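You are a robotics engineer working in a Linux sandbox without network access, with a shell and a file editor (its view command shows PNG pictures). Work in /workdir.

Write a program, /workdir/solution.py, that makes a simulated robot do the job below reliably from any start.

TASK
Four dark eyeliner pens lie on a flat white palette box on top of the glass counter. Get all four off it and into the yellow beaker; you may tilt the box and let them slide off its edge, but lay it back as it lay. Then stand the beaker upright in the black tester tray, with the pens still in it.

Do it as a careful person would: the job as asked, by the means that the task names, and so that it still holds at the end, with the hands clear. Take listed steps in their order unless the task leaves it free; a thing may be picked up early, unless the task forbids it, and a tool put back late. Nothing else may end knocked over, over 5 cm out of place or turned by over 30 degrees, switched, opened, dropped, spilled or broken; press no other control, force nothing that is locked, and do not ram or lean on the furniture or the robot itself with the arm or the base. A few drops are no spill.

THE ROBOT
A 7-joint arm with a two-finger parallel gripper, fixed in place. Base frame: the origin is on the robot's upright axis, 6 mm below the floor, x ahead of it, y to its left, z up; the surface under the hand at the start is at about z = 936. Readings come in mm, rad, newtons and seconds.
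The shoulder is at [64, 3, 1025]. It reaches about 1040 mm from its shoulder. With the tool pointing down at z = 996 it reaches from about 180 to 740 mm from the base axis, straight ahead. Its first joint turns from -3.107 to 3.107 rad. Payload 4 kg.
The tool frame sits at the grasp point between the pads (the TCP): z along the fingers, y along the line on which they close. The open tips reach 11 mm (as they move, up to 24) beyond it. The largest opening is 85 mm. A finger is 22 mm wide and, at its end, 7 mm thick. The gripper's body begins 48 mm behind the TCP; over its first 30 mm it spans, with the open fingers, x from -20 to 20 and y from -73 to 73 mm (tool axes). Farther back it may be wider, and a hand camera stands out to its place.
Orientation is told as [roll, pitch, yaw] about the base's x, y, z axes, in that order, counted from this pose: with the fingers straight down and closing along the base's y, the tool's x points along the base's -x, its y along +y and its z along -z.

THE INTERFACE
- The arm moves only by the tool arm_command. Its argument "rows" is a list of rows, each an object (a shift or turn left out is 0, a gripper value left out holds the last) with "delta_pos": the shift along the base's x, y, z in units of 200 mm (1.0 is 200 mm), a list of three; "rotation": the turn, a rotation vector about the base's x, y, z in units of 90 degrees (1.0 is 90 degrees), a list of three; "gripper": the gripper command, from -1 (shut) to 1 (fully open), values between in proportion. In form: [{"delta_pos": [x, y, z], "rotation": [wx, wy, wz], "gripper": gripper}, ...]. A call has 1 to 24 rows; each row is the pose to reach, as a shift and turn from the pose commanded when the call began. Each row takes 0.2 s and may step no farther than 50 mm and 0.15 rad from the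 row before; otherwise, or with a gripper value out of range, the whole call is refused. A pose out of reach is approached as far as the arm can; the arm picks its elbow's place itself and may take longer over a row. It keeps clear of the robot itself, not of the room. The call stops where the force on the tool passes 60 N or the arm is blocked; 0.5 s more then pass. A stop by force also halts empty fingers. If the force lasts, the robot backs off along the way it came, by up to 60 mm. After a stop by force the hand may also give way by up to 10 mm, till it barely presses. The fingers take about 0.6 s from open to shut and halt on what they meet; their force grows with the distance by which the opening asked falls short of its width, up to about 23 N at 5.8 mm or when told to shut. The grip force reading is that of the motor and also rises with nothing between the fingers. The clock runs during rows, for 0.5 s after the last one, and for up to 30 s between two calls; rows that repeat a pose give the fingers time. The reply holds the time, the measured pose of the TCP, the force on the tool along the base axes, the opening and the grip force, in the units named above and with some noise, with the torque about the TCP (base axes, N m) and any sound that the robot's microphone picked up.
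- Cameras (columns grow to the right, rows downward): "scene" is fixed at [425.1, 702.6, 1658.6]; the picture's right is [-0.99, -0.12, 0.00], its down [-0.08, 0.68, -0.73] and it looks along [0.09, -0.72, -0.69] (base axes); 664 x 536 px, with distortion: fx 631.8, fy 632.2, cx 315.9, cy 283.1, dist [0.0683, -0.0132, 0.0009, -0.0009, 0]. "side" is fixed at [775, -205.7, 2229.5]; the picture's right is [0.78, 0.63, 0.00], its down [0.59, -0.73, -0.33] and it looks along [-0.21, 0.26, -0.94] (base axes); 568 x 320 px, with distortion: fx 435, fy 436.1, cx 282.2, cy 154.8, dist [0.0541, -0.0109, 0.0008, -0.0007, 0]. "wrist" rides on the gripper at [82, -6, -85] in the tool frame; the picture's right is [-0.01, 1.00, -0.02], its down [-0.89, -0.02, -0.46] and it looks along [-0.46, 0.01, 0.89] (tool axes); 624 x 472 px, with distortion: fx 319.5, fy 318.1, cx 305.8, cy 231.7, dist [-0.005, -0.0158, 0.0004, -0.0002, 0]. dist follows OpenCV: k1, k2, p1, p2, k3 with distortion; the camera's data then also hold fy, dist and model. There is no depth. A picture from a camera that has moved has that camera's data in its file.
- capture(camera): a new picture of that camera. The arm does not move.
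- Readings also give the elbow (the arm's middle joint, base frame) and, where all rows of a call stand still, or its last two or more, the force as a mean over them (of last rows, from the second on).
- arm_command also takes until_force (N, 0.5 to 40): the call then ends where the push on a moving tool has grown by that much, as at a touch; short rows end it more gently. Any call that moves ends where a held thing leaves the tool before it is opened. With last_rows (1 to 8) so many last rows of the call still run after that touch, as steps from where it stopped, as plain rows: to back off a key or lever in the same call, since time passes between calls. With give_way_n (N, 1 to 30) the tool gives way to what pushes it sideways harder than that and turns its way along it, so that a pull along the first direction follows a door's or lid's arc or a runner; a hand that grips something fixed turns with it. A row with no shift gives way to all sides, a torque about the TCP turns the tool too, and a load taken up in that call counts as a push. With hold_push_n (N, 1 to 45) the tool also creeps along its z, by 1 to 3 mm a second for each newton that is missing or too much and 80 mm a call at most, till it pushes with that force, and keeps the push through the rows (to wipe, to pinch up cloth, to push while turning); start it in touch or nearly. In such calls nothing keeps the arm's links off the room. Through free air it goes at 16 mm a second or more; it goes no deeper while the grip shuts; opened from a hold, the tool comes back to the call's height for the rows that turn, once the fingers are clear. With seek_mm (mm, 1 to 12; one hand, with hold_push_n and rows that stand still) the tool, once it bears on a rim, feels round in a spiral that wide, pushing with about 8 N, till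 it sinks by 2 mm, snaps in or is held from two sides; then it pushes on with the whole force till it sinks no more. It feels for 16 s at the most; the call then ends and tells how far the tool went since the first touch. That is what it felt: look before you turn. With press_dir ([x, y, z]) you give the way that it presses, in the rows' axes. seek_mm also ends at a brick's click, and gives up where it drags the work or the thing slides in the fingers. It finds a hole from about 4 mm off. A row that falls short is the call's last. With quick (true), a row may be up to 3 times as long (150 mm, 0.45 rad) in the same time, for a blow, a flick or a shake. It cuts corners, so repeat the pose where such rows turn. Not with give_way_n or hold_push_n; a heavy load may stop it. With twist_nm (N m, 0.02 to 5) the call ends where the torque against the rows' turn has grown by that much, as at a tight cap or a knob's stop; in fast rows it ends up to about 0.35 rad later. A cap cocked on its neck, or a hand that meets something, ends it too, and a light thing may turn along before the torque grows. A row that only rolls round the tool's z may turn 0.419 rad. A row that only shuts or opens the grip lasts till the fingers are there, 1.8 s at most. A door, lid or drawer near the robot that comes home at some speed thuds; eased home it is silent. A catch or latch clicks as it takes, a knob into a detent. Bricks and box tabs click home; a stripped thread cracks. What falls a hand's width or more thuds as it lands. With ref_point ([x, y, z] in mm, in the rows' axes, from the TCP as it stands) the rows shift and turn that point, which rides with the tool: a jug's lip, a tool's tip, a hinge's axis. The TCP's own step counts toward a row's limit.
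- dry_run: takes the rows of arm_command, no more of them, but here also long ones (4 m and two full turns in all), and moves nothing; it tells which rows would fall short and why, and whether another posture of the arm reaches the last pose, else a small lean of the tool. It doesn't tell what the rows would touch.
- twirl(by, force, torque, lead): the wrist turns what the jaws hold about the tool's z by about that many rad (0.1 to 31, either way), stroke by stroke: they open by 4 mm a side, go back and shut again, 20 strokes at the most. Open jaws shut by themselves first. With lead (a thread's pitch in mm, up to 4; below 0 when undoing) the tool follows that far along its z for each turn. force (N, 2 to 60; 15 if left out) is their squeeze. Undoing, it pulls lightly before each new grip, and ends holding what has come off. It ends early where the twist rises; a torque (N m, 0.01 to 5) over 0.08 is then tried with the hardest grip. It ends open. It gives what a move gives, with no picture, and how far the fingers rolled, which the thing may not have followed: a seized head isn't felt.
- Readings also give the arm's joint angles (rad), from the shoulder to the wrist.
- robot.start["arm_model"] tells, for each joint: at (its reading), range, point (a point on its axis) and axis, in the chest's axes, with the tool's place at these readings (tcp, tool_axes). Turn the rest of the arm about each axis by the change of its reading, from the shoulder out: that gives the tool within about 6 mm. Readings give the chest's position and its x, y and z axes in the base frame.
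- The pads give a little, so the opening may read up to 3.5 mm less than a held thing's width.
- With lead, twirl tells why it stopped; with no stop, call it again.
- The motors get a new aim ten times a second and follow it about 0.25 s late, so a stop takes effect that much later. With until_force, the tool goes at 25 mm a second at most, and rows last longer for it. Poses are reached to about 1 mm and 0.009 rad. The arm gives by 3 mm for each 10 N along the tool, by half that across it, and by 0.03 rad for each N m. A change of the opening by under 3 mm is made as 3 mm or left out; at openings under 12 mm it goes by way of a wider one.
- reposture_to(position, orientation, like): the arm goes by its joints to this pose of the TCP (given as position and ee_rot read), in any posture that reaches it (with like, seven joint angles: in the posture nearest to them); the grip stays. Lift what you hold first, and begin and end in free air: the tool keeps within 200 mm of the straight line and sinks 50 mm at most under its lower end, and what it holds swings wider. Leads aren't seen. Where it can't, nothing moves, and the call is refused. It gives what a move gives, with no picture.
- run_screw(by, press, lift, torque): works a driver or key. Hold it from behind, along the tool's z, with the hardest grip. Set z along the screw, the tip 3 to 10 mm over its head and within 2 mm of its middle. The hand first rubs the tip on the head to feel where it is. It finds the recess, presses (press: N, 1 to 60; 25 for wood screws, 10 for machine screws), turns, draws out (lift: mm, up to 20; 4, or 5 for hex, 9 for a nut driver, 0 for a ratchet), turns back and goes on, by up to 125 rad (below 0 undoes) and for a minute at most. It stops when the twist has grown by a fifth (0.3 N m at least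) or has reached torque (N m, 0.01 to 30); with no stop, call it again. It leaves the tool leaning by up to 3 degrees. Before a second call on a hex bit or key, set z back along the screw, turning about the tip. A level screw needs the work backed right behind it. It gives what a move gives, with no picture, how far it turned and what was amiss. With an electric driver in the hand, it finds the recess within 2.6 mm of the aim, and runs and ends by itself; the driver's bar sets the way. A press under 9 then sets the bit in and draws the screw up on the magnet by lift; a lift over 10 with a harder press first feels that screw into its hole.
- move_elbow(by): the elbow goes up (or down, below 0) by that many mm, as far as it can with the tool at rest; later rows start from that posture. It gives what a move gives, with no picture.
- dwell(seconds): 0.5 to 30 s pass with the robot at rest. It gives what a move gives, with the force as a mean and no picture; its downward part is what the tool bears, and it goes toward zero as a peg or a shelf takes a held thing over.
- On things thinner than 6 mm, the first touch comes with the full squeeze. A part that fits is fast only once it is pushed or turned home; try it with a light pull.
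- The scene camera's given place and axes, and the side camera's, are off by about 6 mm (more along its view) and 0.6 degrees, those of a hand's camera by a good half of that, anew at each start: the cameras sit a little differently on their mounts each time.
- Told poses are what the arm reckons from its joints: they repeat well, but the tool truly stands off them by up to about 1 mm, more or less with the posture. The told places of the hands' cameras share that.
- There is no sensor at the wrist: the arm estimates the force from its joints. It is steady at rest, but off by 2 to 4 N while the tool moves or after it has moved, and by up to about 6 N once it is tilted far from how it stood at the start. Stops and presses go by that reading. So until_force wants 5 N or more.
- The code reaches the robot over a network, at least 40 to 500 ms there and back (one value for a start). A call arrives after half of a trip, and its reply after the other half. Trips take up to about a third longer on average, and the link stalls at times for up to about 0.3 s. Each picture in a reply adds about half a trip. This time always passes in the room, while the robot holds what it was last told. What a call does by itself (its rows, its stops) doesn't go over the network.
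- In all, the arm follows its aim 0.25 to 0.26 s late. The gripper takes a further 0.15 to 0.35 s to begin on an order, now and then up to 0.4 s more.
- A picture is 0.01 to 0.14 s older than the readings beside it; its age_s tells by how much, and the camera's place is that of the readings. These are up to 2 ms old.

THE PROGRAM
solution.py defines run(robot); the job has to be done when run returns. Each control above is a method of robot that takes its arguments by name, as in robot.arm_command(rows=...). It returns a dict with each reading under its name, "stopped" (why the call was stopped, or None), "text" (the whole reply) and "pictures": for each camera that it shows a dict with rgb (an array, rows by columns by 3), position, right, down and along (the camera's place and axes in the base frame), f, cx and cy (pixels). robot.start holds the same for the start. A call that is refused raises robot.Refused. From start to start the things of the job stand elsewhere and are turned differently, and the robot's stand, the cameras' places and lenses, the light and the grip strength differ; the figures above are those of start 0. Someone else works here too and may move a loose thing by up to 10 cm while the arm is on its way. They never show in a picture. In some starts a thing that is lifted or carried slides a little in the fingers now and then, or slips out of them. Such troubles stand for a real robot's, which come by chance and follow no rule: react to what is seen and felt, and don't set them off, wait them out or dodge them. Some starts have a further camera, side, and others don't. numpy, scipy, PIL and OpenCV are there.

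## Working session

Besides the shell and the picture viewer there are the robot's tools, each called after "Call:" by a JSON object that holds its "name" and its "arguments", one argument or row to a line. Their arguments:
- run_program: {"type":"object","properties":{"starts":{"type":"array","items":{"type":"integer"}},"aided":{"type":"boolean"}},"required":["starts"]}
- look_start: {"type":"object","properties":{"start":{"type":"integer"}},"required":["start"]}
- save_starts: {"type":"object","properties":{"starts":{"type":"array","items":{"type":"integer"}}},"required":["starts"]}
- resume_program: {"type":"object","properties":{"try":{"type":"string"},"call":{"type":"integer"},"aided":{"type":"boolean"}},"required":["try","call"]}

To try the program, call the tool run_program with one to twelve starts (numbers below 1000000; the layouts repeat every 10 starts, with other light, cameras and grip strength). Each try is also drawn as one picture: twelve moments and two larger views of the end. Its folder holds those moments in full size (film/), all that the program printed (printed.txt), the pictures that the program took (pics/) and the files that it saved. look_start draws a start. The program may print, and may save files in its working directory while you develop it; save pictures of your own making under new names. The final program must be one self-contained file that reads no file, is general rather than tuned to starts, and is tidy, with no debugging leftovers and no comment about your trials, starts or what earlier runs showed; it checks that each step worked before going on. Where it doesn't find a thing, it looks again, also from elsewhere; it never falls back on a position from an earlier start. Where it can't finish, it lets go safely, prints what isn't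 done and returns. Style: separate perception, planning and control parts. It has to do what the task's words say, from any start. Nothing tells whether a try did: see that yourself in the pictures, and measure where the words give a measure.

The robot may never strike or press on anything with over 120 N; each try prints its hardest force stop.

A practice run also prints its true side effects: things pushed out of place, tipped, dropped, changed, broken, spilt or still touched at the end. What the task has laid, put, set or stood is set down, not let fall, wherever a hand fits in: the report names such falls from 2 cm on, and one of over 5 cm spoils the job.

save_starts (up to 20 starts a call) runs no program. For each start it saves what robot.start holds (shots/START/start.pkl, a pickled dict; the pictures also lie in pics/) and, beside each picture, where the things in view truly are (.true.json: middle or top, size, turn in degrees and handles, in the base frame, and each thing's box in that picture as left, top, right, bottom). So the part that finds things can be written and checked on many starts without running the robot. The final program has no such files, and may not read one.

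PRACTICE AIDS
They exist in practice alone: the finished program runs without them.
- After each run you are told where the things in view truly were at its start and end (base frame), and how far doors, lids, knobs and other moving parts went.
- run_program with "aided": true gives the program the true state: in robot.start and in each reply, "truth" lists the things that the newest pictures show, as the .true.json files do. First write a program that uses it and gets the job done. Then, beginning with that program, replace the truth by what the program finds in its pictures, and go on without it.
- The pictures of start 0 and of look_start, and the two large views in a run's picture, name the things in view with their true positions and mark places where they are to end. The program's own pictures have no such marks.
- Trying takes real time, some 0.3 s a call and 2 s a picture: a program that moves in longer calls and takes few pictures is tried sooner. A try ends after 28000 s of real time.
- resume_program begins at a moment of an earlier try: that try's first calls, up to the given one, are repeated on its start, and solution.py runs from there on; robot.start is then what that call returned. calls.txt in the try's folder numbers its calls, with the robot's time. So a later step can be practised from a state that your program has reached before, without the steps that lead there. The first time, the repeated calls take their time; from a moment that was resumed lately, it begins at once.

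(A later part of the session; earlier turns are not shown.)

```bash
cd /workdir && cat dev/p5_planning.py dev/p6_control.py
```

```text
# ======================================================================================
# Planning
# ======================================================================================

class Setback(Exception):
    """A step did not work; it may be tried again after a fresh look."""


class Kinematics:
    """The arm as a shoulder, an elbow and a ball wrist, for testing reach and choosing postures."""

    def __init__(self, start):
        model = start["arm_model"]
        chest = Pose(np.array(start["chest position"]), np.array(start["chest axes"]).T)
        tool = Pose(chest.to_base(model["tcp"]), chest.axes @ np.array(model["tool_axes"]).T)
        self.shoulder, elbow, wrist = chest.to_base(model["point"])[[1, 3, 5]]
        self.upper_arm = np.linalg.norm(elbow - self.shoulder)
        self.forearm = np.linalg.norm(wrist - elbow)
        self.wrist = tool.to_tool(wrist)
        self.limits = np.array(model["range"]) + [0.08, -0.08]

    def drawn_in(self, pose):
        """The pose, drawn toward the robot as far as the arm's span demands."""
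        arm = pose.to_base(self.wrist) - self.shoulder
        span = self.upper_arm + self.forearm - 10
        excess = np.hypot(*arm[:2]) - np.sqrt(max(span ** 2 - arm[2] ** 2, 0))
        return pose.shifted(-excess * level(heading_of(arm))) if excess > 0 else pose

    def posture_for(self, pose):
        """The joint angles for a pose, with the elbow straight up and the wrist least wound."""
        arm = pose.to_base(self.wrist) - self.shoulder
        upper, fore = self.upper_arm, self.forearm
        elbow = np.arccos(np.clip((arm @ arm - upper ** 2 - fore ** 2) / (2 * upper * fore), -1, 1))
        shoulder = (np.arctan2(np.hypot(*arm[:2]), arm[2])
                    - np.arctan2(fore * np.sin(elbow), upper + fore * np.cos(elbow)))
        forearm_axes = Rotation.from_euler("ZY", [heading_of(arm), shoulder + elbow]).as_matrix()
        wrist = Rotation.from_matrix(forearm_axes.T @ pose.axes * [-1, -1, 1]).as_euler("ZYZ") * [-1, 1, -1]
        if abs(wrist[0]) > 2.2:
            wrist = wrapped(wrist * [1, -1, 1] + [np.pi, 0, np.pi])
        return np.r_[heading_of(arm), shoulder, 0, elbow, wrist]

    def reaches(self, *poses):
        joints = np.array([self.posture_for(pose) for pose in poses])
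        return (all(self.drawn_in(pose) is pose for pose in poses)
                and np.all((joints > self.limits[:, 0]) & (joints < self.limits[:, 1])))


@lru_cache
def finger_points(opening):
    """Points on the fingers' ends, in tool axes."""
    faces = opening / 2 + np.array([0, 0.5, 1]) * FINGER_THICKNESS
    return lattice(np.linspace(-1, 1, 5) * FINGER_HALF_WIDTH, np.r_[faces, -faces],
                   fingertip_reach(opening) - np.linspace(0, PAD_LENGTH, 11))


@lru_cache
def hand_points(opening):
    """Points on the fingers, their links, the gripper's body, the wrist and the camera."""
    three = np.array([-1, 0, 1])
    return np.vstack([finger_points(opening),
                      lattice(16 * three, [-opening / 2 - 22, opening / 2 + 22], [-22, -36]),
                      lattice(20 * three, np.linspace(-68, 68, 7), [-50, -80]),
                      lattice(38 * three, 38 * three, [-90, -120, -150, -190]),
                      lattice(82 + 24 * three, 28 * three, [-78, -110])])


def way_is_clear(scene, start, target, tool_points):
    """Whether points that ride with the tool keep off all known things on the straight way."""
    swept = np.vstack([start.toward(target, share).to_base(tool_points) for share in np.linspace(0, 1, 15)])
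    return scene.clearance(swept) > 10 and swept[:, 2].min() > scene.surface_z + 35


@dataclass(frozen=True)
class PenGrasp:
    """How to take a pen: `grip` is the point of its axis between the pads, in tool axes."""
    pose: Pose
    opening: float
    grip: np.ndarray
    end: int
    inset: float
    heading: float
    blocked: bool = False

    @property
    def place(self):
        return self.pose.to_base(self.grip)

    def held(self, pen):
        """The pen as it should lie in the shut hand, in tool axes."""
        outward = pen.direction * (-1 if self.end else 1)
        along = unit(outward @ self.pose.axes * [1, 0, 1])
        ends = self.grip + np.outer([-self.inset, pen.length - self.inset], along)
        return Pen(ends[::-1] if self.end else ends)


@dataclass(frozen=True)
class Insertion:
    """The poses with a held pen's tip over the beaker's mouth and at its bottom."""
    above: Pose
    release: Pose


class Planner:
    """Chooses the poses for looking, grasping and placing."""
    PEN_LEAN = 8 * DEG
    RELEASE_OPENING = 24.0

    def __init__(self, kinematics, hand_view):
        self.kinematics = kinematics
        self.eye = hand_view.tool.to_tool(hand_view.position)
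        sight = hand_view.axes[2] @ hand_view.tool.axes
        self.squint = np.arctan2(-sight[0], sight[2])

    def lookout(self, spot, height, turn=0.0, slant=0.0, low_by=0.0):
        """A pose from which the camera sees a spot, `low_by` under the picture's middle."""
        heading = heading_of(spot) + turn
        for angle in slant + np.arange(0, 41, 5) * DEG:
            eye = spot + height * (UP - np.tan(angle) * level(heading))
            pose = Pose.placing(self.eye, eye, tool_axes(heading, self.squint + angle + low_by))
            if self.kinematics.reaches(pose):
                return pose
        raise Setback("a place to be looked at is out of reach")

    def over_beaker(self, beaker):
        return self.lookout(beaker.foot, 290, low_by=11 * DEG)

    def _sighting(self, spot, height, axes, ahead):
        """The pose from which the camera sees a spot pass `ahead` of the open fingertips."""
        sight = axes @ (np.array([ahead, self.eye[1], fingertip_reach(FULL_OPENING)]) - self.eye)
        return Pose.placing(self.eye, spot + height * sight / sight[2], axes)

    def beside_pen(self, pen, grasp):
        """A view of a pen and its neighbours from the robot's side of it."""
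        aside = level(grasp.heading + np.pi / 2)
        inward = -aside * np.copysign(1, aside @ pen.centre)
        return self._sighting(pen.centre + 85 * inward, 255, grasp.pose.axes, 62)

    def over_pen(self, scene, pen, grasp):
        """A view from right above a pen, as close as the open hand may come."""
        for height in range(190, 280, 20):
            pose = self._sighting(pen.centre, height, grasp.pose.axes, 44)
            if scene.clearance(pose.to_base(hand_points(FULL_OPENING))) > 12:
                break
        return pose

    @staticmethod
    def _pen_grasp(pen, end, inset, pitch, skew, opening):
        outward = pen.direction * (-1 if end else 1)
        heading = heading_of(outward) + skew
        axes = tool_axes(heading, pitch)
        lowest_corner = np.array([-FINGER_HALF_WIDTH, 0, fingertip_reach(0)])
        grip = lowest_corner + (5.5 * UP + 4 * level(heading)) @ axes
        pose = Pose.placing(grip, pen.ends[end] + inset * outward, axes)
        return PenGrasp(pose, opening, grip, end, inset, heading)

    def _pen_grasps(self, scene, pen):
        """Grasps of a lying pen near one of its ends, each with its cost."""
        others = scene.pens_other_than(pen)
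        for end, inset, pitch, (skew, opening) in itertools.product(
                (0, 1), (14, 28, 45), (30, 15, 45), ((0, 30), (0, 24), (0, 19), (22, 36), (-22, 36))):
            grasp = self._pen_grasp(pen, end, inset, pitch * DEG, skew * DEG, opening)
            if abs(grasp.pose.winding) > 160 * DEG:
                continue
            fingers = grasp.pose.to_base(finger_points(opening))
            gap = min((other.distance(fingers).min() for other in others), default=np.inf)
            room = scene.clearance(grasp.pose.to_base(hand_points(opening)))
            awkwardness = (0.3 * (inset - 14) + 0.2 * abs(pitch - 30) + 0.3 * abs(skew)
                           + 0.3 * abs(opening - 30) + 0.02 * abs(grasp.pose.winding / DEG + 60))
            failures = sum(flat_distance(place, grasp.place) < 10 for place in scene.failures)
            risk = 4 * np.clip(2.5 - gap, 0, 2) + 25 * (gap < 0.5) + max(0, 7 - room) + 8 * failures
            yield awkwardness + risk, replace(grasp, blocked=gap < 0.5)

    def choose_pen(self, scene, pens):
        """The pen that is easiest to take, with its grasp; of equals, the one nearest the beaker."""
        options = [(cost + 0.02 * flat_distance(pen.centre, scene.beaker.foot), pen, grasp)
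                   for pen in pens for cost, grasp in self._pen_grasps(scene, pen)]
        for _, pen, grasp in sorted(options, key=lambda option: option[0]):
            if self.kinematics.reaches(grasp.pose, grasp.pose.shifted(25 * UP)):
                return pen, grasp
        return None

    @staticmethod
    def pen_push(scene, pen, end):
        """Where the shut fingers stand behind a pen's end, clear of its neighbours, and their stroke."""
        heading = heading_of(pen.ends[1 - end] - pen.ends[end])
        behind = pen.ends[end] - 18 * level(heading) - pen.radius * UP
        others = scene.pens_other_than(pen)
        spot = max((behind + side * level(heading + np.pi / 2) for side in (0, -4, 4)),
                   key=lambda spot: min(other.distance(spot + 45 * level(heading)) for other in others))
        return Pose.placing(fingertip_reach(0) * UP, spot, tool_axes(heading, 0)), 48 * level(heading)

    def insertion_approach(self, scene, grip, tip, winding):
        """The pose with the held pen all but upright before the beaker, and the heading toward it."""
        beaker = scene.beaker
        along = tip - grip
        pitch = np.arctan2(along[2], along[0]) + self.PEN_LEAN - np.pi / 2
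        options = []
        for turn in np.array([30, 50, 75, -30, -50, -75]) * DEG:
            heading = heading_of(beaker.foot) + turn
            axes = tool_axes(heading + np.pi, pitch)
            release = Pose.placing(tip, beaker.foot + 8 * UP, axes)
            before = release.shifted((beaker.height + 15) * UP - 85 * level(heading))
            room = scene.clutter_clearance(release.to_base(hand_points(self.RELEASE_OPENING)))
            cost = 3 * abs(turn) + 4 * (turn * winding > 0) + 3 * (turn < 0) + max(0, 25 - room)
            options.append((cost, before, release, heading))
        for _, before, release, heading in sorted(options, key=lambda option: option[0]):
            if self.kinematics.reaches(before, release, release.shifted((beaker.height + 25) * UP)):
                return before, heading
        raise Setback("the beaker is out of reach with the pen upright")

    def insertions(self, scene, axes, heading, tip):
        """Ways to lower the held pen beside those already in the beaker, the roomiest first."""
        beaker, heads, feet = scene.beaker, scene.covered, -0.7 * scene.covered
        ahead, aside = level([heading, heading + np.pi / 2])

        def room(spot):
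            lane = spot + np.outer([-15, 0, 10], ahead)
            return (flat_distance(lane[:, None], heads).min(initial=10)
                    + 0.3 * flat_distance(spot, feet).min(initial=7))

        offsets = np.array([(-12, 15), (-12, -15), (-19, 0), (-3, 19), (-3, -19), (-6, 0), (8, 0)])
        spots = offsets * beaker.radius / 38 @ [ahead, aside]
        order = np.argsort([0.15 * rank - room(spot) for rank, spot in enumerate(spots)])
        fingers = np.vstack([hand_points(12), hand_points(self.RELEASE_OPENING)])
        for spot in spots[order]:
            release = Pose.placing(tip, beaker.foot + spot + 9 * UP, axes)
            above = release.shifted((beaker.height + 22) * UP)
            lifts = np.arange(60.0)
            gaps = beaker.wall_distance(release.to_base(fingers) + lifts[:, None, None] * UP).min(axis=1)
            yield Insertion(above, release.shifted(lifts[gaps < 4].max(initial=0) * UP))

    def beaker_transfer(self, scene):
        """The poses that hold the beaker where it stands and in the middle of the tray."""
        beaker = scene.beaker
        rim_in_tray = scene.surface_z + Tray.FLOOR + beaker.height
        options = []
        for turn, pitch in itertools.product(np.array([0, 20, -20, 40, -40]) * DEG, np.array([55, 45, 62]) * DEG):
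            grasp, place = (
                Pose(at_height(spot, z - 35) - 3 * level(heading_of(spot) + turn),
                     tool_axes(heading_of(spot) + turn, pitch))
                for spot, z in ((beaker.foot, beaker.rim_z), (scene.tray.rim, rim_in_tray)))
            room = scene.clutter_clearance(grasp.to_base(hand_points(FULL_OPENING)))
            options.append((5 * abs(turn) + 20 * abs(pitch - 52 * DEG) + max(0, 15 - room), grasp, place))
        for _, grasp, place in sorted(options, key=lambda option: option[0]):
            if self.kinematics.reaches(grasp, place):
                return grasp, place
        raise Setback("the beaker or the tray is out of reach")


# ======================================================================================
# Control
# ======================================================================================

class Arm:
    """Moves the hand, works the gripper and takes pictures."""
    ROW_TIME = 0.2
    ROW_TURN = 0.125
    ROWS_PER_CALL = 20
    POSTURE_SLACK = np.array([0.35, 0.35, 0.35, 0.35, 1.0, 1.0, 1.0])
    AXES_AT_ZERO = np.diag([-1.0, 1.0, -1.0])

    def __init__(self, robot):
        self.robot = robot
        self.kinematics = Kinematics(robot.start)
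        self.mounting_error = np.zeros(6)
        self.asked_opening = FULL_OPENING
        self._note(robot.start)

    def _call(self, control, **arguments):
        try:
            return control(**arguments)
        except self.robot.Refused as refusal:
            raise Setback(f"the robot refused a call ({refusal})") from refusal

    def _note(self, reply):
        axes = Rotation.from_euler("xyz", reply["ee_rot"]).as_matrix() @ self.AXES_AT_ZERO
        self.pose = Pose(np.array(reply["position"], float), axes)
        self.joints = np.array(reply["joint angles"], float)
        self.opening = reply["gripper_width"]
        self.stopped = reply["stopped"]

    def view_of(self, camera, picture):
        if camera == "wrist":
            return View(picture, self.pose, self.opening).correct(self.mounting_error)
        return View(picture)

    def look(self, camera="wrist"):
        return self.view_of(camera, self._call(self.robot.capture, camera=camera)["pictures"][camera])

    def _run(self, poses, **options):
        gripper = float(np.clip(2 * self.asked_opening / FULL_OPENING - 1, -1, 1))
        ways = [self.pose.way_to(pose) for pose in poses]
        rows = [{"delta_pos": (shift / 200).tolist(), "rotation": (turn / (np.pi / 2)).tolist(),
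                 "gripper": gripper} for shift, turn in ways]
        self._note(self._call(self.robot.arm_command, rows=rows, **options))

    def _path(self, target, speed):
        """One pose for each row, easing in and out."""
        def at(shares):
            return [self.kinematics.drawn_in(self.pose.toward(target, share)) for share in shares]

        probes = at(np.linspace(0, 1, 13))
        steps = np.linalg.norm([a.way_to(b) for a, b in zip(probes, probes[1:])], axis=2)
        count = int(np.ceil(len(steps) * (steps / [speed * self.ROW_TIME, self.ROW_TURN]).max()))
        paces = np.r_[0.5, np.ones(max(count - 1, 0)), 0.5]
        return at(np.cumsum(paces) / paces.sum())

    def is_at(self, target):
        shift, turn = self.pose.way_to(self.kinematics.drawn_in(target))
        return np.linalg.norm(shift) < 4 and np.linalg.norm(turn) < 0.04

    def feel_toward(self, target, speed, force):
        """Move till the hand touches something; tells whether it did."""
        self._follow(self._path(target, speed), until_force=force)
        return self.stopped is not None

    def _follow(self, path, **options):
        for first in range(0, len(path), self.ROWS_PER_CALL):
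            part = path[first:first + self.ROWS_PER_CALL]
            self._run(part, **options)
            if self.stopped or not self.is_at(part[-1]):
                return

    def move(self, target, speed=200, opening=None):
        """Move through free air."""
        if opening is not None:
            self.asked_opening = opening
        for _ in range(3):
            self._follow(self._path(target, speed))
            if self.stopped:
                raise Setback(f"the arm {self.stopped.split(';')[0]}")
            if self.is_at(target):
                return
        raise Setback("the arm fell short of its aim")

    def rise(self, z, speed=200):
        if self.pose.position[2] < z - 10:
            self.move(self.pose.raised_to(z), speed)

    def travel(self, target, safe_z, opening=None):
        """Go up to a safe height, across, and down."""
        self.rise(safe_z)
        self.move(target.raised_to(safe_z), opening=opening)
        if not self.is_at(target):
            self.move(target)

    def take_posture(self, target):
        """Go to a pose by the joints, to end with the elbow up and the wrist unwound."""
        joints = self.kinematics.posture_for(target)
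        if self.is_at(target) and np.all(np.abs(joints - self.joints) < self.POSTURE_SLACK):
            return
        angles = Rotation.from_matrix(target.axes @ self.AXES_AT_ZERO).as_euler("xyz")
        self._note(self._call(self.robot.reposture_to, position=target.position.tolist(),
                              orientation=angles.tolist(), like=joints.tolist()))

    def grip(self, opening):
        self.asked_opening = opening
        self._run([self.pose] * 3)
```

```bash
cd /workdir && cat dev/p0_geometry.py dev/p1_view.py dev/trace.py
```

```text
"""Put the four eyeliner pens into the yellow beaker, then stand the beaker in the black tray.

The pens are picked off the palette box one by one, so the box itself is never moved. Each is
taken obliquely near one end, turned upright and lowered to the beaker's bottom.

Parts: geometry, perception, planning, control, and the job that ties them together.
Lengths are in mm, angles in rad, and places in the base frame unless said otherwise.
"""
import itertools
from dataclasses import dataclass, field, replace
from functools import cached_property, lru_cache

import cv2
import numpy as np
from scipy.optimize import least_squares
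from scipy.spatial import cKDTree
from scipy.spatial.transform import Rotation

PEN_COUNT = 4
ROUGH_SURFACE_Z = 936.0


# ======================================================================================
# Geometry
# ======================================================================================

UP = np.array([0.0, 0.0, 1.0])
DEG = np.pi / 180
FULL_OPENING = 85.0
FINGER_HALF_WIDTH = 11.0
FINGER_THICKNESS = 7.5
PAD_LENGTH = 38.0


def unit(vectors):
    return vectors / np.maximum(np.linalg.norm(vectors, axis=-1, keepdims=True), 1e-9)


def level(heading):
    """The horizontal unit vector(s) of a heading."""
    heading = np.asarray(heading, float)
    return np.stack([np.cos(heading), np.sin(heading), np.zeros_like(heading)], axis=-1)


def heading_of(vector):
    return float(np.arctan2(vector[1], vector[0]))


def wrapped(angle):
    return (angle + np.pi) % (2 * np.pi) - np.pi


def at_height(point, z):
    return np.array([point[0], point[1], z], float)


def flat_distance(a, b):
    return np.linalg.norm(np.asarray(a)[..., :2] - np.asarray(b)[..., :2], axis=-1)


def segment_distance(points, a, b):
    share = np.clip((points - a) @ (b - a) / ((b - a) @ (b - a)), 0, 1)
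    return np.linalg.norm(points - a - share[..., None] * (b - a), axis=-1)


def lattice(*axes):
    return np.array(list(itertools.product(*axes)), float)


def fingertip_reach(opening):
    """How far the tips stand beyond the TCP; they swing forward as the jaws close."""
    return float(np.interp(opening, [0, 30, 45, 60, 75, 85], [24, 23.5, 22, 19.5, 15, 11]))


@dataclass(frozen=True)
class Pose:
    """The tool's place; the columns of `axes` are its x, y and z."""
    position: np.ndarray
    axes: np.ndarray

    @classmethod
    def placing(cls, tool_point, place, axes):
        """The pose with these axes that brings a point of the tool to a place."""
        return cls(place - axes @ tool_point, axes)

    def to_base(self, points):
        return np.asarray(points) @ self.axes.T + self.position

    def to_tool(self, points):
        return (np.asarray(points) - self.position) @ self.axes

    def shifted(self, shift):
        return Pose(self.position + shift, self.axes)

    def raised_to(self, z):
        return self.shifted(UP * max(0.0, z - self.position[2]))

    def way_to(self, other):
        """Shift and rotation vector that lead to another pose."""
        turn = Rotation.from_matrix(other.axes @ self.axes.T).as_rotvec()
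        return other.position - self.position, turn

    @property
    def swing(self):
        """The rotation vector by which the fingers lean from straight down."""
        fingers = self.axes[:, 2]
        return unit(np.cross(-UP, fingers)) * np.arccos(np.clip(-fingers[2], -1, 1))

    @property
    def winding(self):
        """How far the wrist is wound from where the camera stands out away from the robot."""
        upright_x = Rotation.from_rotvec(-self.swing).as_matrix() @ self.axes[:, 0]
        return wrapped(heading_of(upright_x) - heading_of(self.position))

    def toward(self, other, share):
        """A pose on the straight way to another; the wrist never winds through its dead angle."""
        position, swing, winding = (
            (1 - share) * mine + share * theirs for mine, theirs in
            ((self.position, other.position), (self.swing, other.swing), (self.winding, other.winding)))
        return Pose(position, Rotation.from_rotvec(swing).as_matrix()
                    @ tool_axes(heading_of(position) + winding, 0))


def tool_axes(heading, pitch):
    """Fingers down with the camera toward `heading`, then pitched that way."""
    ahead = level(heading)
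    z = np.sin(pitch) * ahead - np.cos(pitch) * UP
    x = np.cos(pitch) * ahead + np.sin(pitch) * UP
    return np.column_stack([x, np.cross(z, x), z])


@dataclass(frozen=True)
class Beaker:
    """An upright, slightly conical cup; `radius` is that of its rim."""
    foot: np.ndarray
    height: float = 94.0
    radius: float = 38.5
    TAPER = 0.86

    @property
    def rim_z(self):
        return self.foot[2] + self.height

    def outline(self):
        ring = self.radius * level(np.linspace(0, 2 * np.pi, 48, endpoint=False))
        return self.foot + np.vstack([ring * self.TAPER, ring + UP * self.height])

    def distance(self, points):
        """Distance of points from the beaker and the pens that may stand in it."""
        aside = flat_distance(points, self.foot) - self.radius
        return np.maximum(aside, points[..., 2] - self.foot[2] - Pen.USUAL_LENGTH - 8)

    def wall_distance(self, points):
        aside = np.abs(flat_distance(points, self.foot) - self.radius + 1.5) - 1.5
        return np.hypot(np.maximum(aside, 0), np.maximum(points[..., 2] - self.rim_z, 0))


@dataclass(frozen=True)
class Pen:
    """A dark rod from the cap's end to the other, with a bright ring where the cap ends."""
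    ends: np.ndarray
    score: float = 0.0
    USUAL_LENGTH = 113.0
    SLENDERNESS = 0.056
    RING_AT = 0.412

    @property
    def centre(self):
        return self.ends.mean(axis=0)

    @property
    def length(self):
        return float(np.linalg.norm(self.ends[1] - self.ends[0]))

    @property
    def radius(self):
        return self.SLENDERNESS * self.length

    @property
    def direction(self):
        return unit(self.ends[1] - self.ends[0])

    def distance(self, points):
        inset = self.direction * self.radius / 2
        return segment_distance(points, self.ends[0] + inset, self.ends[1] - inset) - self.radius

    def is_same(self, other):
        """Whether two sightings are of one pen; their heights may be guesses."""
        return (abs(self.direction @ other.direction) > 0.95
                and self.distance(at_height(other.centre, self.centre[2])) < 3)


@dataclass(frozen=True)
class Tray:
    """A shallow rectangular tray, placed by the middle of its rim."""
    rim: np.ndarray
    heading: float
    half_sizes: np.ndarray
    score: float = 0.0
    DEPTH = 28.0
    FLOOR = 4.0
    WALL = 7.0

    def outside(self, points):
        """How far points lie outside the rim, seen from above; negative within."""
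        local = (points - self.rim) @ level([self.heading, self.heading + np.pi / 2]).T
        return (np.abs(local) - self.half_sizes).max(axis=-1)

    def wall_distance(self, points):
        aside = np.abs(self.outside(points) + self.WALL / 2) - self.WALL / 2
        return np.maximum(aside, points[..., 2] - self.rim[2])


@dataclass
class Scene:
    """What is known of the things on the counter."""
    surface_z: float = ROUGH_SURFACE_Z
    beaker: Beaker = None
    tray: Tray = None
    clutter: cKDTree = None                         # points within other tall things
    pens: list = field(default_factory=list)        # the pens outside the beaker
    pen_place: np.ndarray = None                    # where the pens lay at first
    failures: list = field(default_factory=list)    # places where going for a pen came to nothing
    covered: np.ndarray = field(default_factory=lambda: np.zeros((0, 3)))   # see covered_spots

    def beaker_is_in_tray(self):
        return bool(self.tray.outside(self.beaker.foot) < -Beaker.TAPER * self.beaker.radius - Tray.WALL)

    def failures_at(self, pen):
        return sum(pen.distance(at_height(place, pen.centre[2])) < 8 for place in self.failures)

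    def pens_other_than(self, *pens):
        return [known for known in self.pens if not any(known.is_same(pen) for pen in pens)]

    def clearance(self, points):
        """The least distance of points from the beaker, the tray's walls and other tall things."""
        return min(self.beaker.distance(points).min(), self.clutter_clearance(points),
                   self.tray.wall_distance(points).min() if self.tray else np.inf)

    def clutter_clearance(self, points):
        return self.clutter.query(points)[0].min() - 10


# ======================================================================================
# Perception: pictures and cameras
# ======================================================================================

class View:
    """A picture with its camera's geometry; `tool` and `opening` are given for the hand camera."""

    def __init__(self, picture, tool=None, opening=FULL_OPENING):
        self.rgb = np.ascontiguousarray(picture["rgb"], np.uint8)
        self.shape = self.rgb.shape[:2]
        self.focal = np.array([picture["f"], picture.get("fy", picture["f"])], float)
        self.middle = np.array([picture["cx"], picture["cy"]], float)
        self.dist = np.array(picture.get("dist", np.zeros(5)), float)
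        self.told_position = np.array(picture["position"], float)
        self.told_axes = np.array([picture[name] for name in ("right", "down", "along")], float)
        self.position, self.axes = self.told_position, self.told_axes
        self.tool = tool
        green = cv2.GaussianBlur(self.rgb[..., 1].astype(np.float32), (0, 0), 0.6)
        self.shade = np.log(green + 10)
        self.clear = np.ones(self.shape, np.float32)
        if tool is not None:
            for part in self._hand_parts(opening):
                self.hide(tool.to_base(part))

    @staticmethod
    def _hand_parts(opening):
        """Generous convex covers of the fingers, their links and the palm, in tool axes."""
        inner, tip = opening / 2 - 3, fingertip_reach(opening) + 4
        heel = tip - PAD_LENGTH
        pad = np.vstack([lattice([-15, 15], [inner, inner + 13], [tip]),
                         lattice([-15, 15], [inner, inner + 20], [heel - 6])])
        link = np.vstack([lattice([-18, 18], [inner + 3, inner + 26], [heel - 2]),
                          lattice([-20, 21], [5, 68], [-55, -110])])
        palm = lattice([-22, 22], [-45, 45], [-48, -110])
        return [pad, link, pad * [1, -1, 1], link * [1, -1, 1], palm]

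    @cached_property
    def usual_shade(self):
        return float(np.percentile(self.shade[self.clear > 0], 70))

    @cached_property
    def yellowness(self):
        """The saturation of yellow once the colour cast is taken out; 0 for other hues."""
        rgb = cv2.GaussianBlur(self.rgb.astype(np.float32), (0, 0), 0.8)
        high, low = rgb.max(axis=2), rgb.min(axis=2)
        grey = (low > 0.7 * high) & (high > 50) & (high < 245)
        if grey.sum() > 500:
            cast = rgb[grey].mean(axis=0)
            rgb *= cast.mean() / cast
        red, green, blue = rgb.transpose(2, 0, 1)
        hue = (green - blue) / np.maximum(red - blue, 1)
        return np.where((hue > 0.6) & (hue < 1.2), (green - blue) / (green + 12), 0)

    def corrected(self, error):
        """The camera's place and axes, given its mounting error (shift and turn, camera axes)."""
        return (self.told_position + error[:3] @ self.told_axes,
                Rotation.from_rotvec(error[3:]).as_matrix() @ self.told_axes)

    def correct(self, error):
        self.position, self.axes = self.corrected(error)
        return self

    def project(self, points):
        local = (np.asarray(points) - self.position) @ self.axes.T
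        depth = np.maximum(local[..., 2], 5.0)
        x, y = local[..., 0] / depth, local[..., 1] / depth
        k1, k2, p1, p2, k3 = self.dist
        r2 = np.minimum(x * x + y * y, 2.2)
        gain = 1 + r2 * (k1 + r2 * (k2 + r2 * k3))
        bent = np.stack([x * gain + 2 * p1 * x * y + p2 * (r2 + 2 * x * x),
                         y * gain + 2 * p2 * x * y + p1 * (r2 + 2 * y * y)], axis=-1)
        return np.clip(bent * self.focal + self.middle, -2e4, 2e4)

    def bearings(self, pixels):
        """Unit lines of sight in the camera's own axes."""
        matrix = np.array([[self.focal[0], 0, self.middle[0]],
                           [0, self.focal[1], self.middle[1]], [0, 0, 1]])
        flat = cv2.undistortPoints(np.array(pixels, float).reshape(-1, 1, 2), matrix, self.dist)
        return unit(np.column_stack([flat[:, 0], np.ones(len(flat))]))

    def rays(self, pixels):
        return self.bearings(pixels) @ self.axes

    def onto_plane(self, pixels, z):
        rays = self.rays(pixels)
        return self.position + rays * ((z - self.position[2]) / np.minimum(rays[:, 2:], -0.05))

    def pixel_size(self, point):
        return float((point - self.position) @ self.axes[2] / self.focal[0])

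    def sample(self, image, points):
        """An image's values where the points appear, and whether they are in plain sight."""
        pixels = self.project(points).astype(np.float32)
        grid = pixels.reshape(len(pixels), -1, 2)
        values, clear = (cv2.remap(layer, grid, None, cv2.INTER_LINEAR).reshape(pixels.shape[:-1])
                         for layer in (image, self.clear))
        return values, clear > 0.99

    def shades(self, points):
        return self.sample(self.shade, points)

    def sees(self, points):
        return self.shades(points)[1]

    def hide(self, points):
        """Take what lies behind a convex body as not seen."""
        self.clear[self.silhouette(points)] = 0
        return self

    def silhouette(self, points):
        mask = np.zeros(self.shape, np.uint8)
        hull = cv2.convexHull(np.round(self.project(points)).astype(np.int32))
        return cv2.fillConvexPoly(mask, hull, 1).astype(bool)

    def from_above(self, centre, half_size, step):
        """The shades on a level square round `centre` and where they are seen; columns along x."""
        ticks = np.arange(-round(half_size / step), round(half_size / step) + 1) * step
        points = centre + np.stack(np.meshgrid(ticks, ticks, [0.0]), axis=-1)[:, :, 0]
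        return self.shades(points)


def match_features(views):
    """For each pair of views, the bearings of the spots that both show."""
    sift = cv2.SIFT_create(900, enable_precise_upscale=True)
    found = []
    for view in views:
        grey = cv2.cvtColor(view.rgb, cv2.COLOR_RGB2GRAY)
        spots, looks = sift.detectAndCompute(grey, view.clear.astype(np.uint8))
        if len(spots) >= 10:
            found.append((view, view.bearings([spot.pt for spot in spots]), looks))
    pairs = []
    for (one, sights_1, looks_1), (two, sights_2, looks_2) in itertools.combinations(found, 2):
        good = [best for best, second in cv2.BFMatcher().knnMatch(looks_1, looks_2, k=2)
                if best.distance < 0.7 * second.distance]
        if len(good) >= 10 and np.linalg.norm(one.position - two.position) > 40:
            pairs.append((one, sights_1[[m.queryIdx for m in good]],
                          two, sights_2[[m.trainIdx for m in good]]))
    return pairs


def cross_rays(origin_1, rays_1, origin_2, rays_2):
    """Where pairs of rays pass closest: the ranges along both, and the signed gaps."""
    normal = np.cross(rays_1, rays_2)
    square = np.maximum((normal ** 2).sum(axis=1), 1e-9)
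    base = origin_2 - origin_1
    range_1 = (np.cross(base, rays_2) * normal).sum(axis=1) / square
    range_2 = (np.cross(base, rays_1) * normal).sum(axis=1) / square
    return range_1, range_2, normal @ base / np.sqrt(square)


def estimate_mounting_error(views):
    """The hand camera's mounting error that makes its lines of sight from several poses meet."""
    pairs = match_features(views)
    spread = np.array([2.5, 2.5, 3.5, 0.005, 0.005, 0.005])

    def misfit(scaled):
        parts = []
        for one, sights_1, two, sights_2 in pairs:
            origin_1, axes_1 = one.corrected(scaled * spread)
            origin_2, axes_2 = two.corrected(scaled * spread)
            range_1, range_2, gap = cross_rays(origin_1, sights_1 @ axes_1,
                                               origin_2, sights_2 @ axes_2)
            noise = 0.3 + 0.001 * np.clip(np.hypot(range_1, range_2), 200, 3000)
            tamed = np.sign(gap) * np.sqrt(1 - 1 / (1 + (gap / noise / 3) ** 2)) * 3
            parts.append(tamed * np.sqrt(min(1.0, 12 / len(gap))))
        return np.concatenate(parts + [scaled * 0.5])

    return least_squares(misfit, np.zeros(6), max_nfev=40).x * spread


def climb(rate, start, steps, rounds=10):
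    """Maximise `rate`, which scores rows of parameters, by sampling in a shrinking cloud."""
    random = np.random.default_rng(0)
    best, spread = np.array(start, float), np.array(steps, float)
    for _ in range(rounds):
        cloud = best + spread * random.standard_normal((160, len(best)))
        cloud[0] = best
        elite = cloud[np.argsort(rate(cloud))[-16:]]
        best, spread = elite.mean(axis=0), 0.25 * spread + 0.8 * elite.std(axis=0)
    return best, float(rate(best[None])[0])




# ---- DEV TRACE (not part of the final program) ----
import pickle, builtins, time, traceback
_LOG = open('log.txt', 'w'); _N = [0, 0]
np.set_printoptions(precision=1, suppress=True, linewidth=250)
def _log(*a): builtins.print(*a, file=_LOG, flush=True)
def print(*a): builtins.print(*[str(x)[:110] for x in a]); _log('!!', *a)
def _fmt(x):
    if isinstance(x, Pose): return f'Pose{x.position}w{x.winding/DEG:.0f}'
    if isinstance(x, Pen): return f'Pen{x.ends.ravel()}L{x.length:.0f}s{x.score:.2f}'
    if isinstance(x, Beaker): return f'Beaker{x.foot}h{x.height:.1f}r{x.radius:.1f}'
    if isinstance(x, Tray): return f'Tray{x.rim}s{x.score:.2f}'
    if isinstance(x, PenGrasp): return f'Grasp({_fmt(x.pose)} o{x.opening} e{x.end} i{x.inset} p{np.linalg.norm(x.pose.swing)/DEG:.0f})'
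    if isinstance(x, (list, tuple)): return '[' + ', '.join(map(_fmt, x)) + ']'
    return str(x)
def _wrap(f, name):
    def g(*a, **k):
        r = f(*a, **k); _log(' =', name, _fmt(r)); return r
    return g
for _n in 'estimate_mounting_error find_beaker find_held_pen find_tray rim_offset locate_pen fit_beaker'.split(): globals()[_n] = _wrap(globals()[_n], _n)
for _n in 'plan_for push_pen_free lower_pen put_back'.split(): setattr(Job, _n, _wrap(getattr(Job, _n), _n))
for _n in 'spot_beaker pens_in place_pen'.split(): setattr(Observer, _n, _wrap(getattr(Observer, _n), _n))
_cs = covered_spots
def covered_spots(v, b):
    r = _cs(v, b); _log(' = covered', len(r)); return r
_ft = Arm.feel_toward
def _feel(self, target, speed, force):
    r = _ft(self, target, speed, force); _log(' = feel', r, self.pose.position - target.position); return r
Arm.feel_toward = _feel
_note0 = Arm._note
def _note(self, r):
    _note0(self, r); _N[1] += 1
    extra = {k: v for k, v in r.items() if k not in self.robot.start and k[:6] not in ('joints', 'mean f')}
    _log(f'#{_N[1] - 1} t{r["t"]}', _fmt(self.pose), 'q', self.joints, 'F', r['contact_force'], 'w', self.opening, (r['stopped'] or '')[:70], extra or '')
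    if _N[1] > 500 or r['t'] > 1500: raise RuntimeError('dev budget')
Arm._note = _note
def _look(self, camera='wrist'):
    r = self.robot.capture(camera=camera); pic = r['pictures'][camera]; _N[1] += 1
    tag = [f.name for f in traceback.extract_stack() if not f.name.startswith(('_', '<', 'look_at', 'look_from', 'sweep', 'tray_in')) and f.name != 'g'][-1]
    pickle.dump(dict(pic=pic, truth=r.get('truth'), p=self.pose.position, R=self.pose.axes, w=self.opening, err=self.mounting_error), open(f'c{_N[0]:02d}_{tag}.pkl', 'wb'))
    _log(f'#{_N[1] - 1} look c{_N[0]:02d}', tag, camera); _N[0] += 1
    return self.view_of(camera, pic)
Arm.look = _look
```

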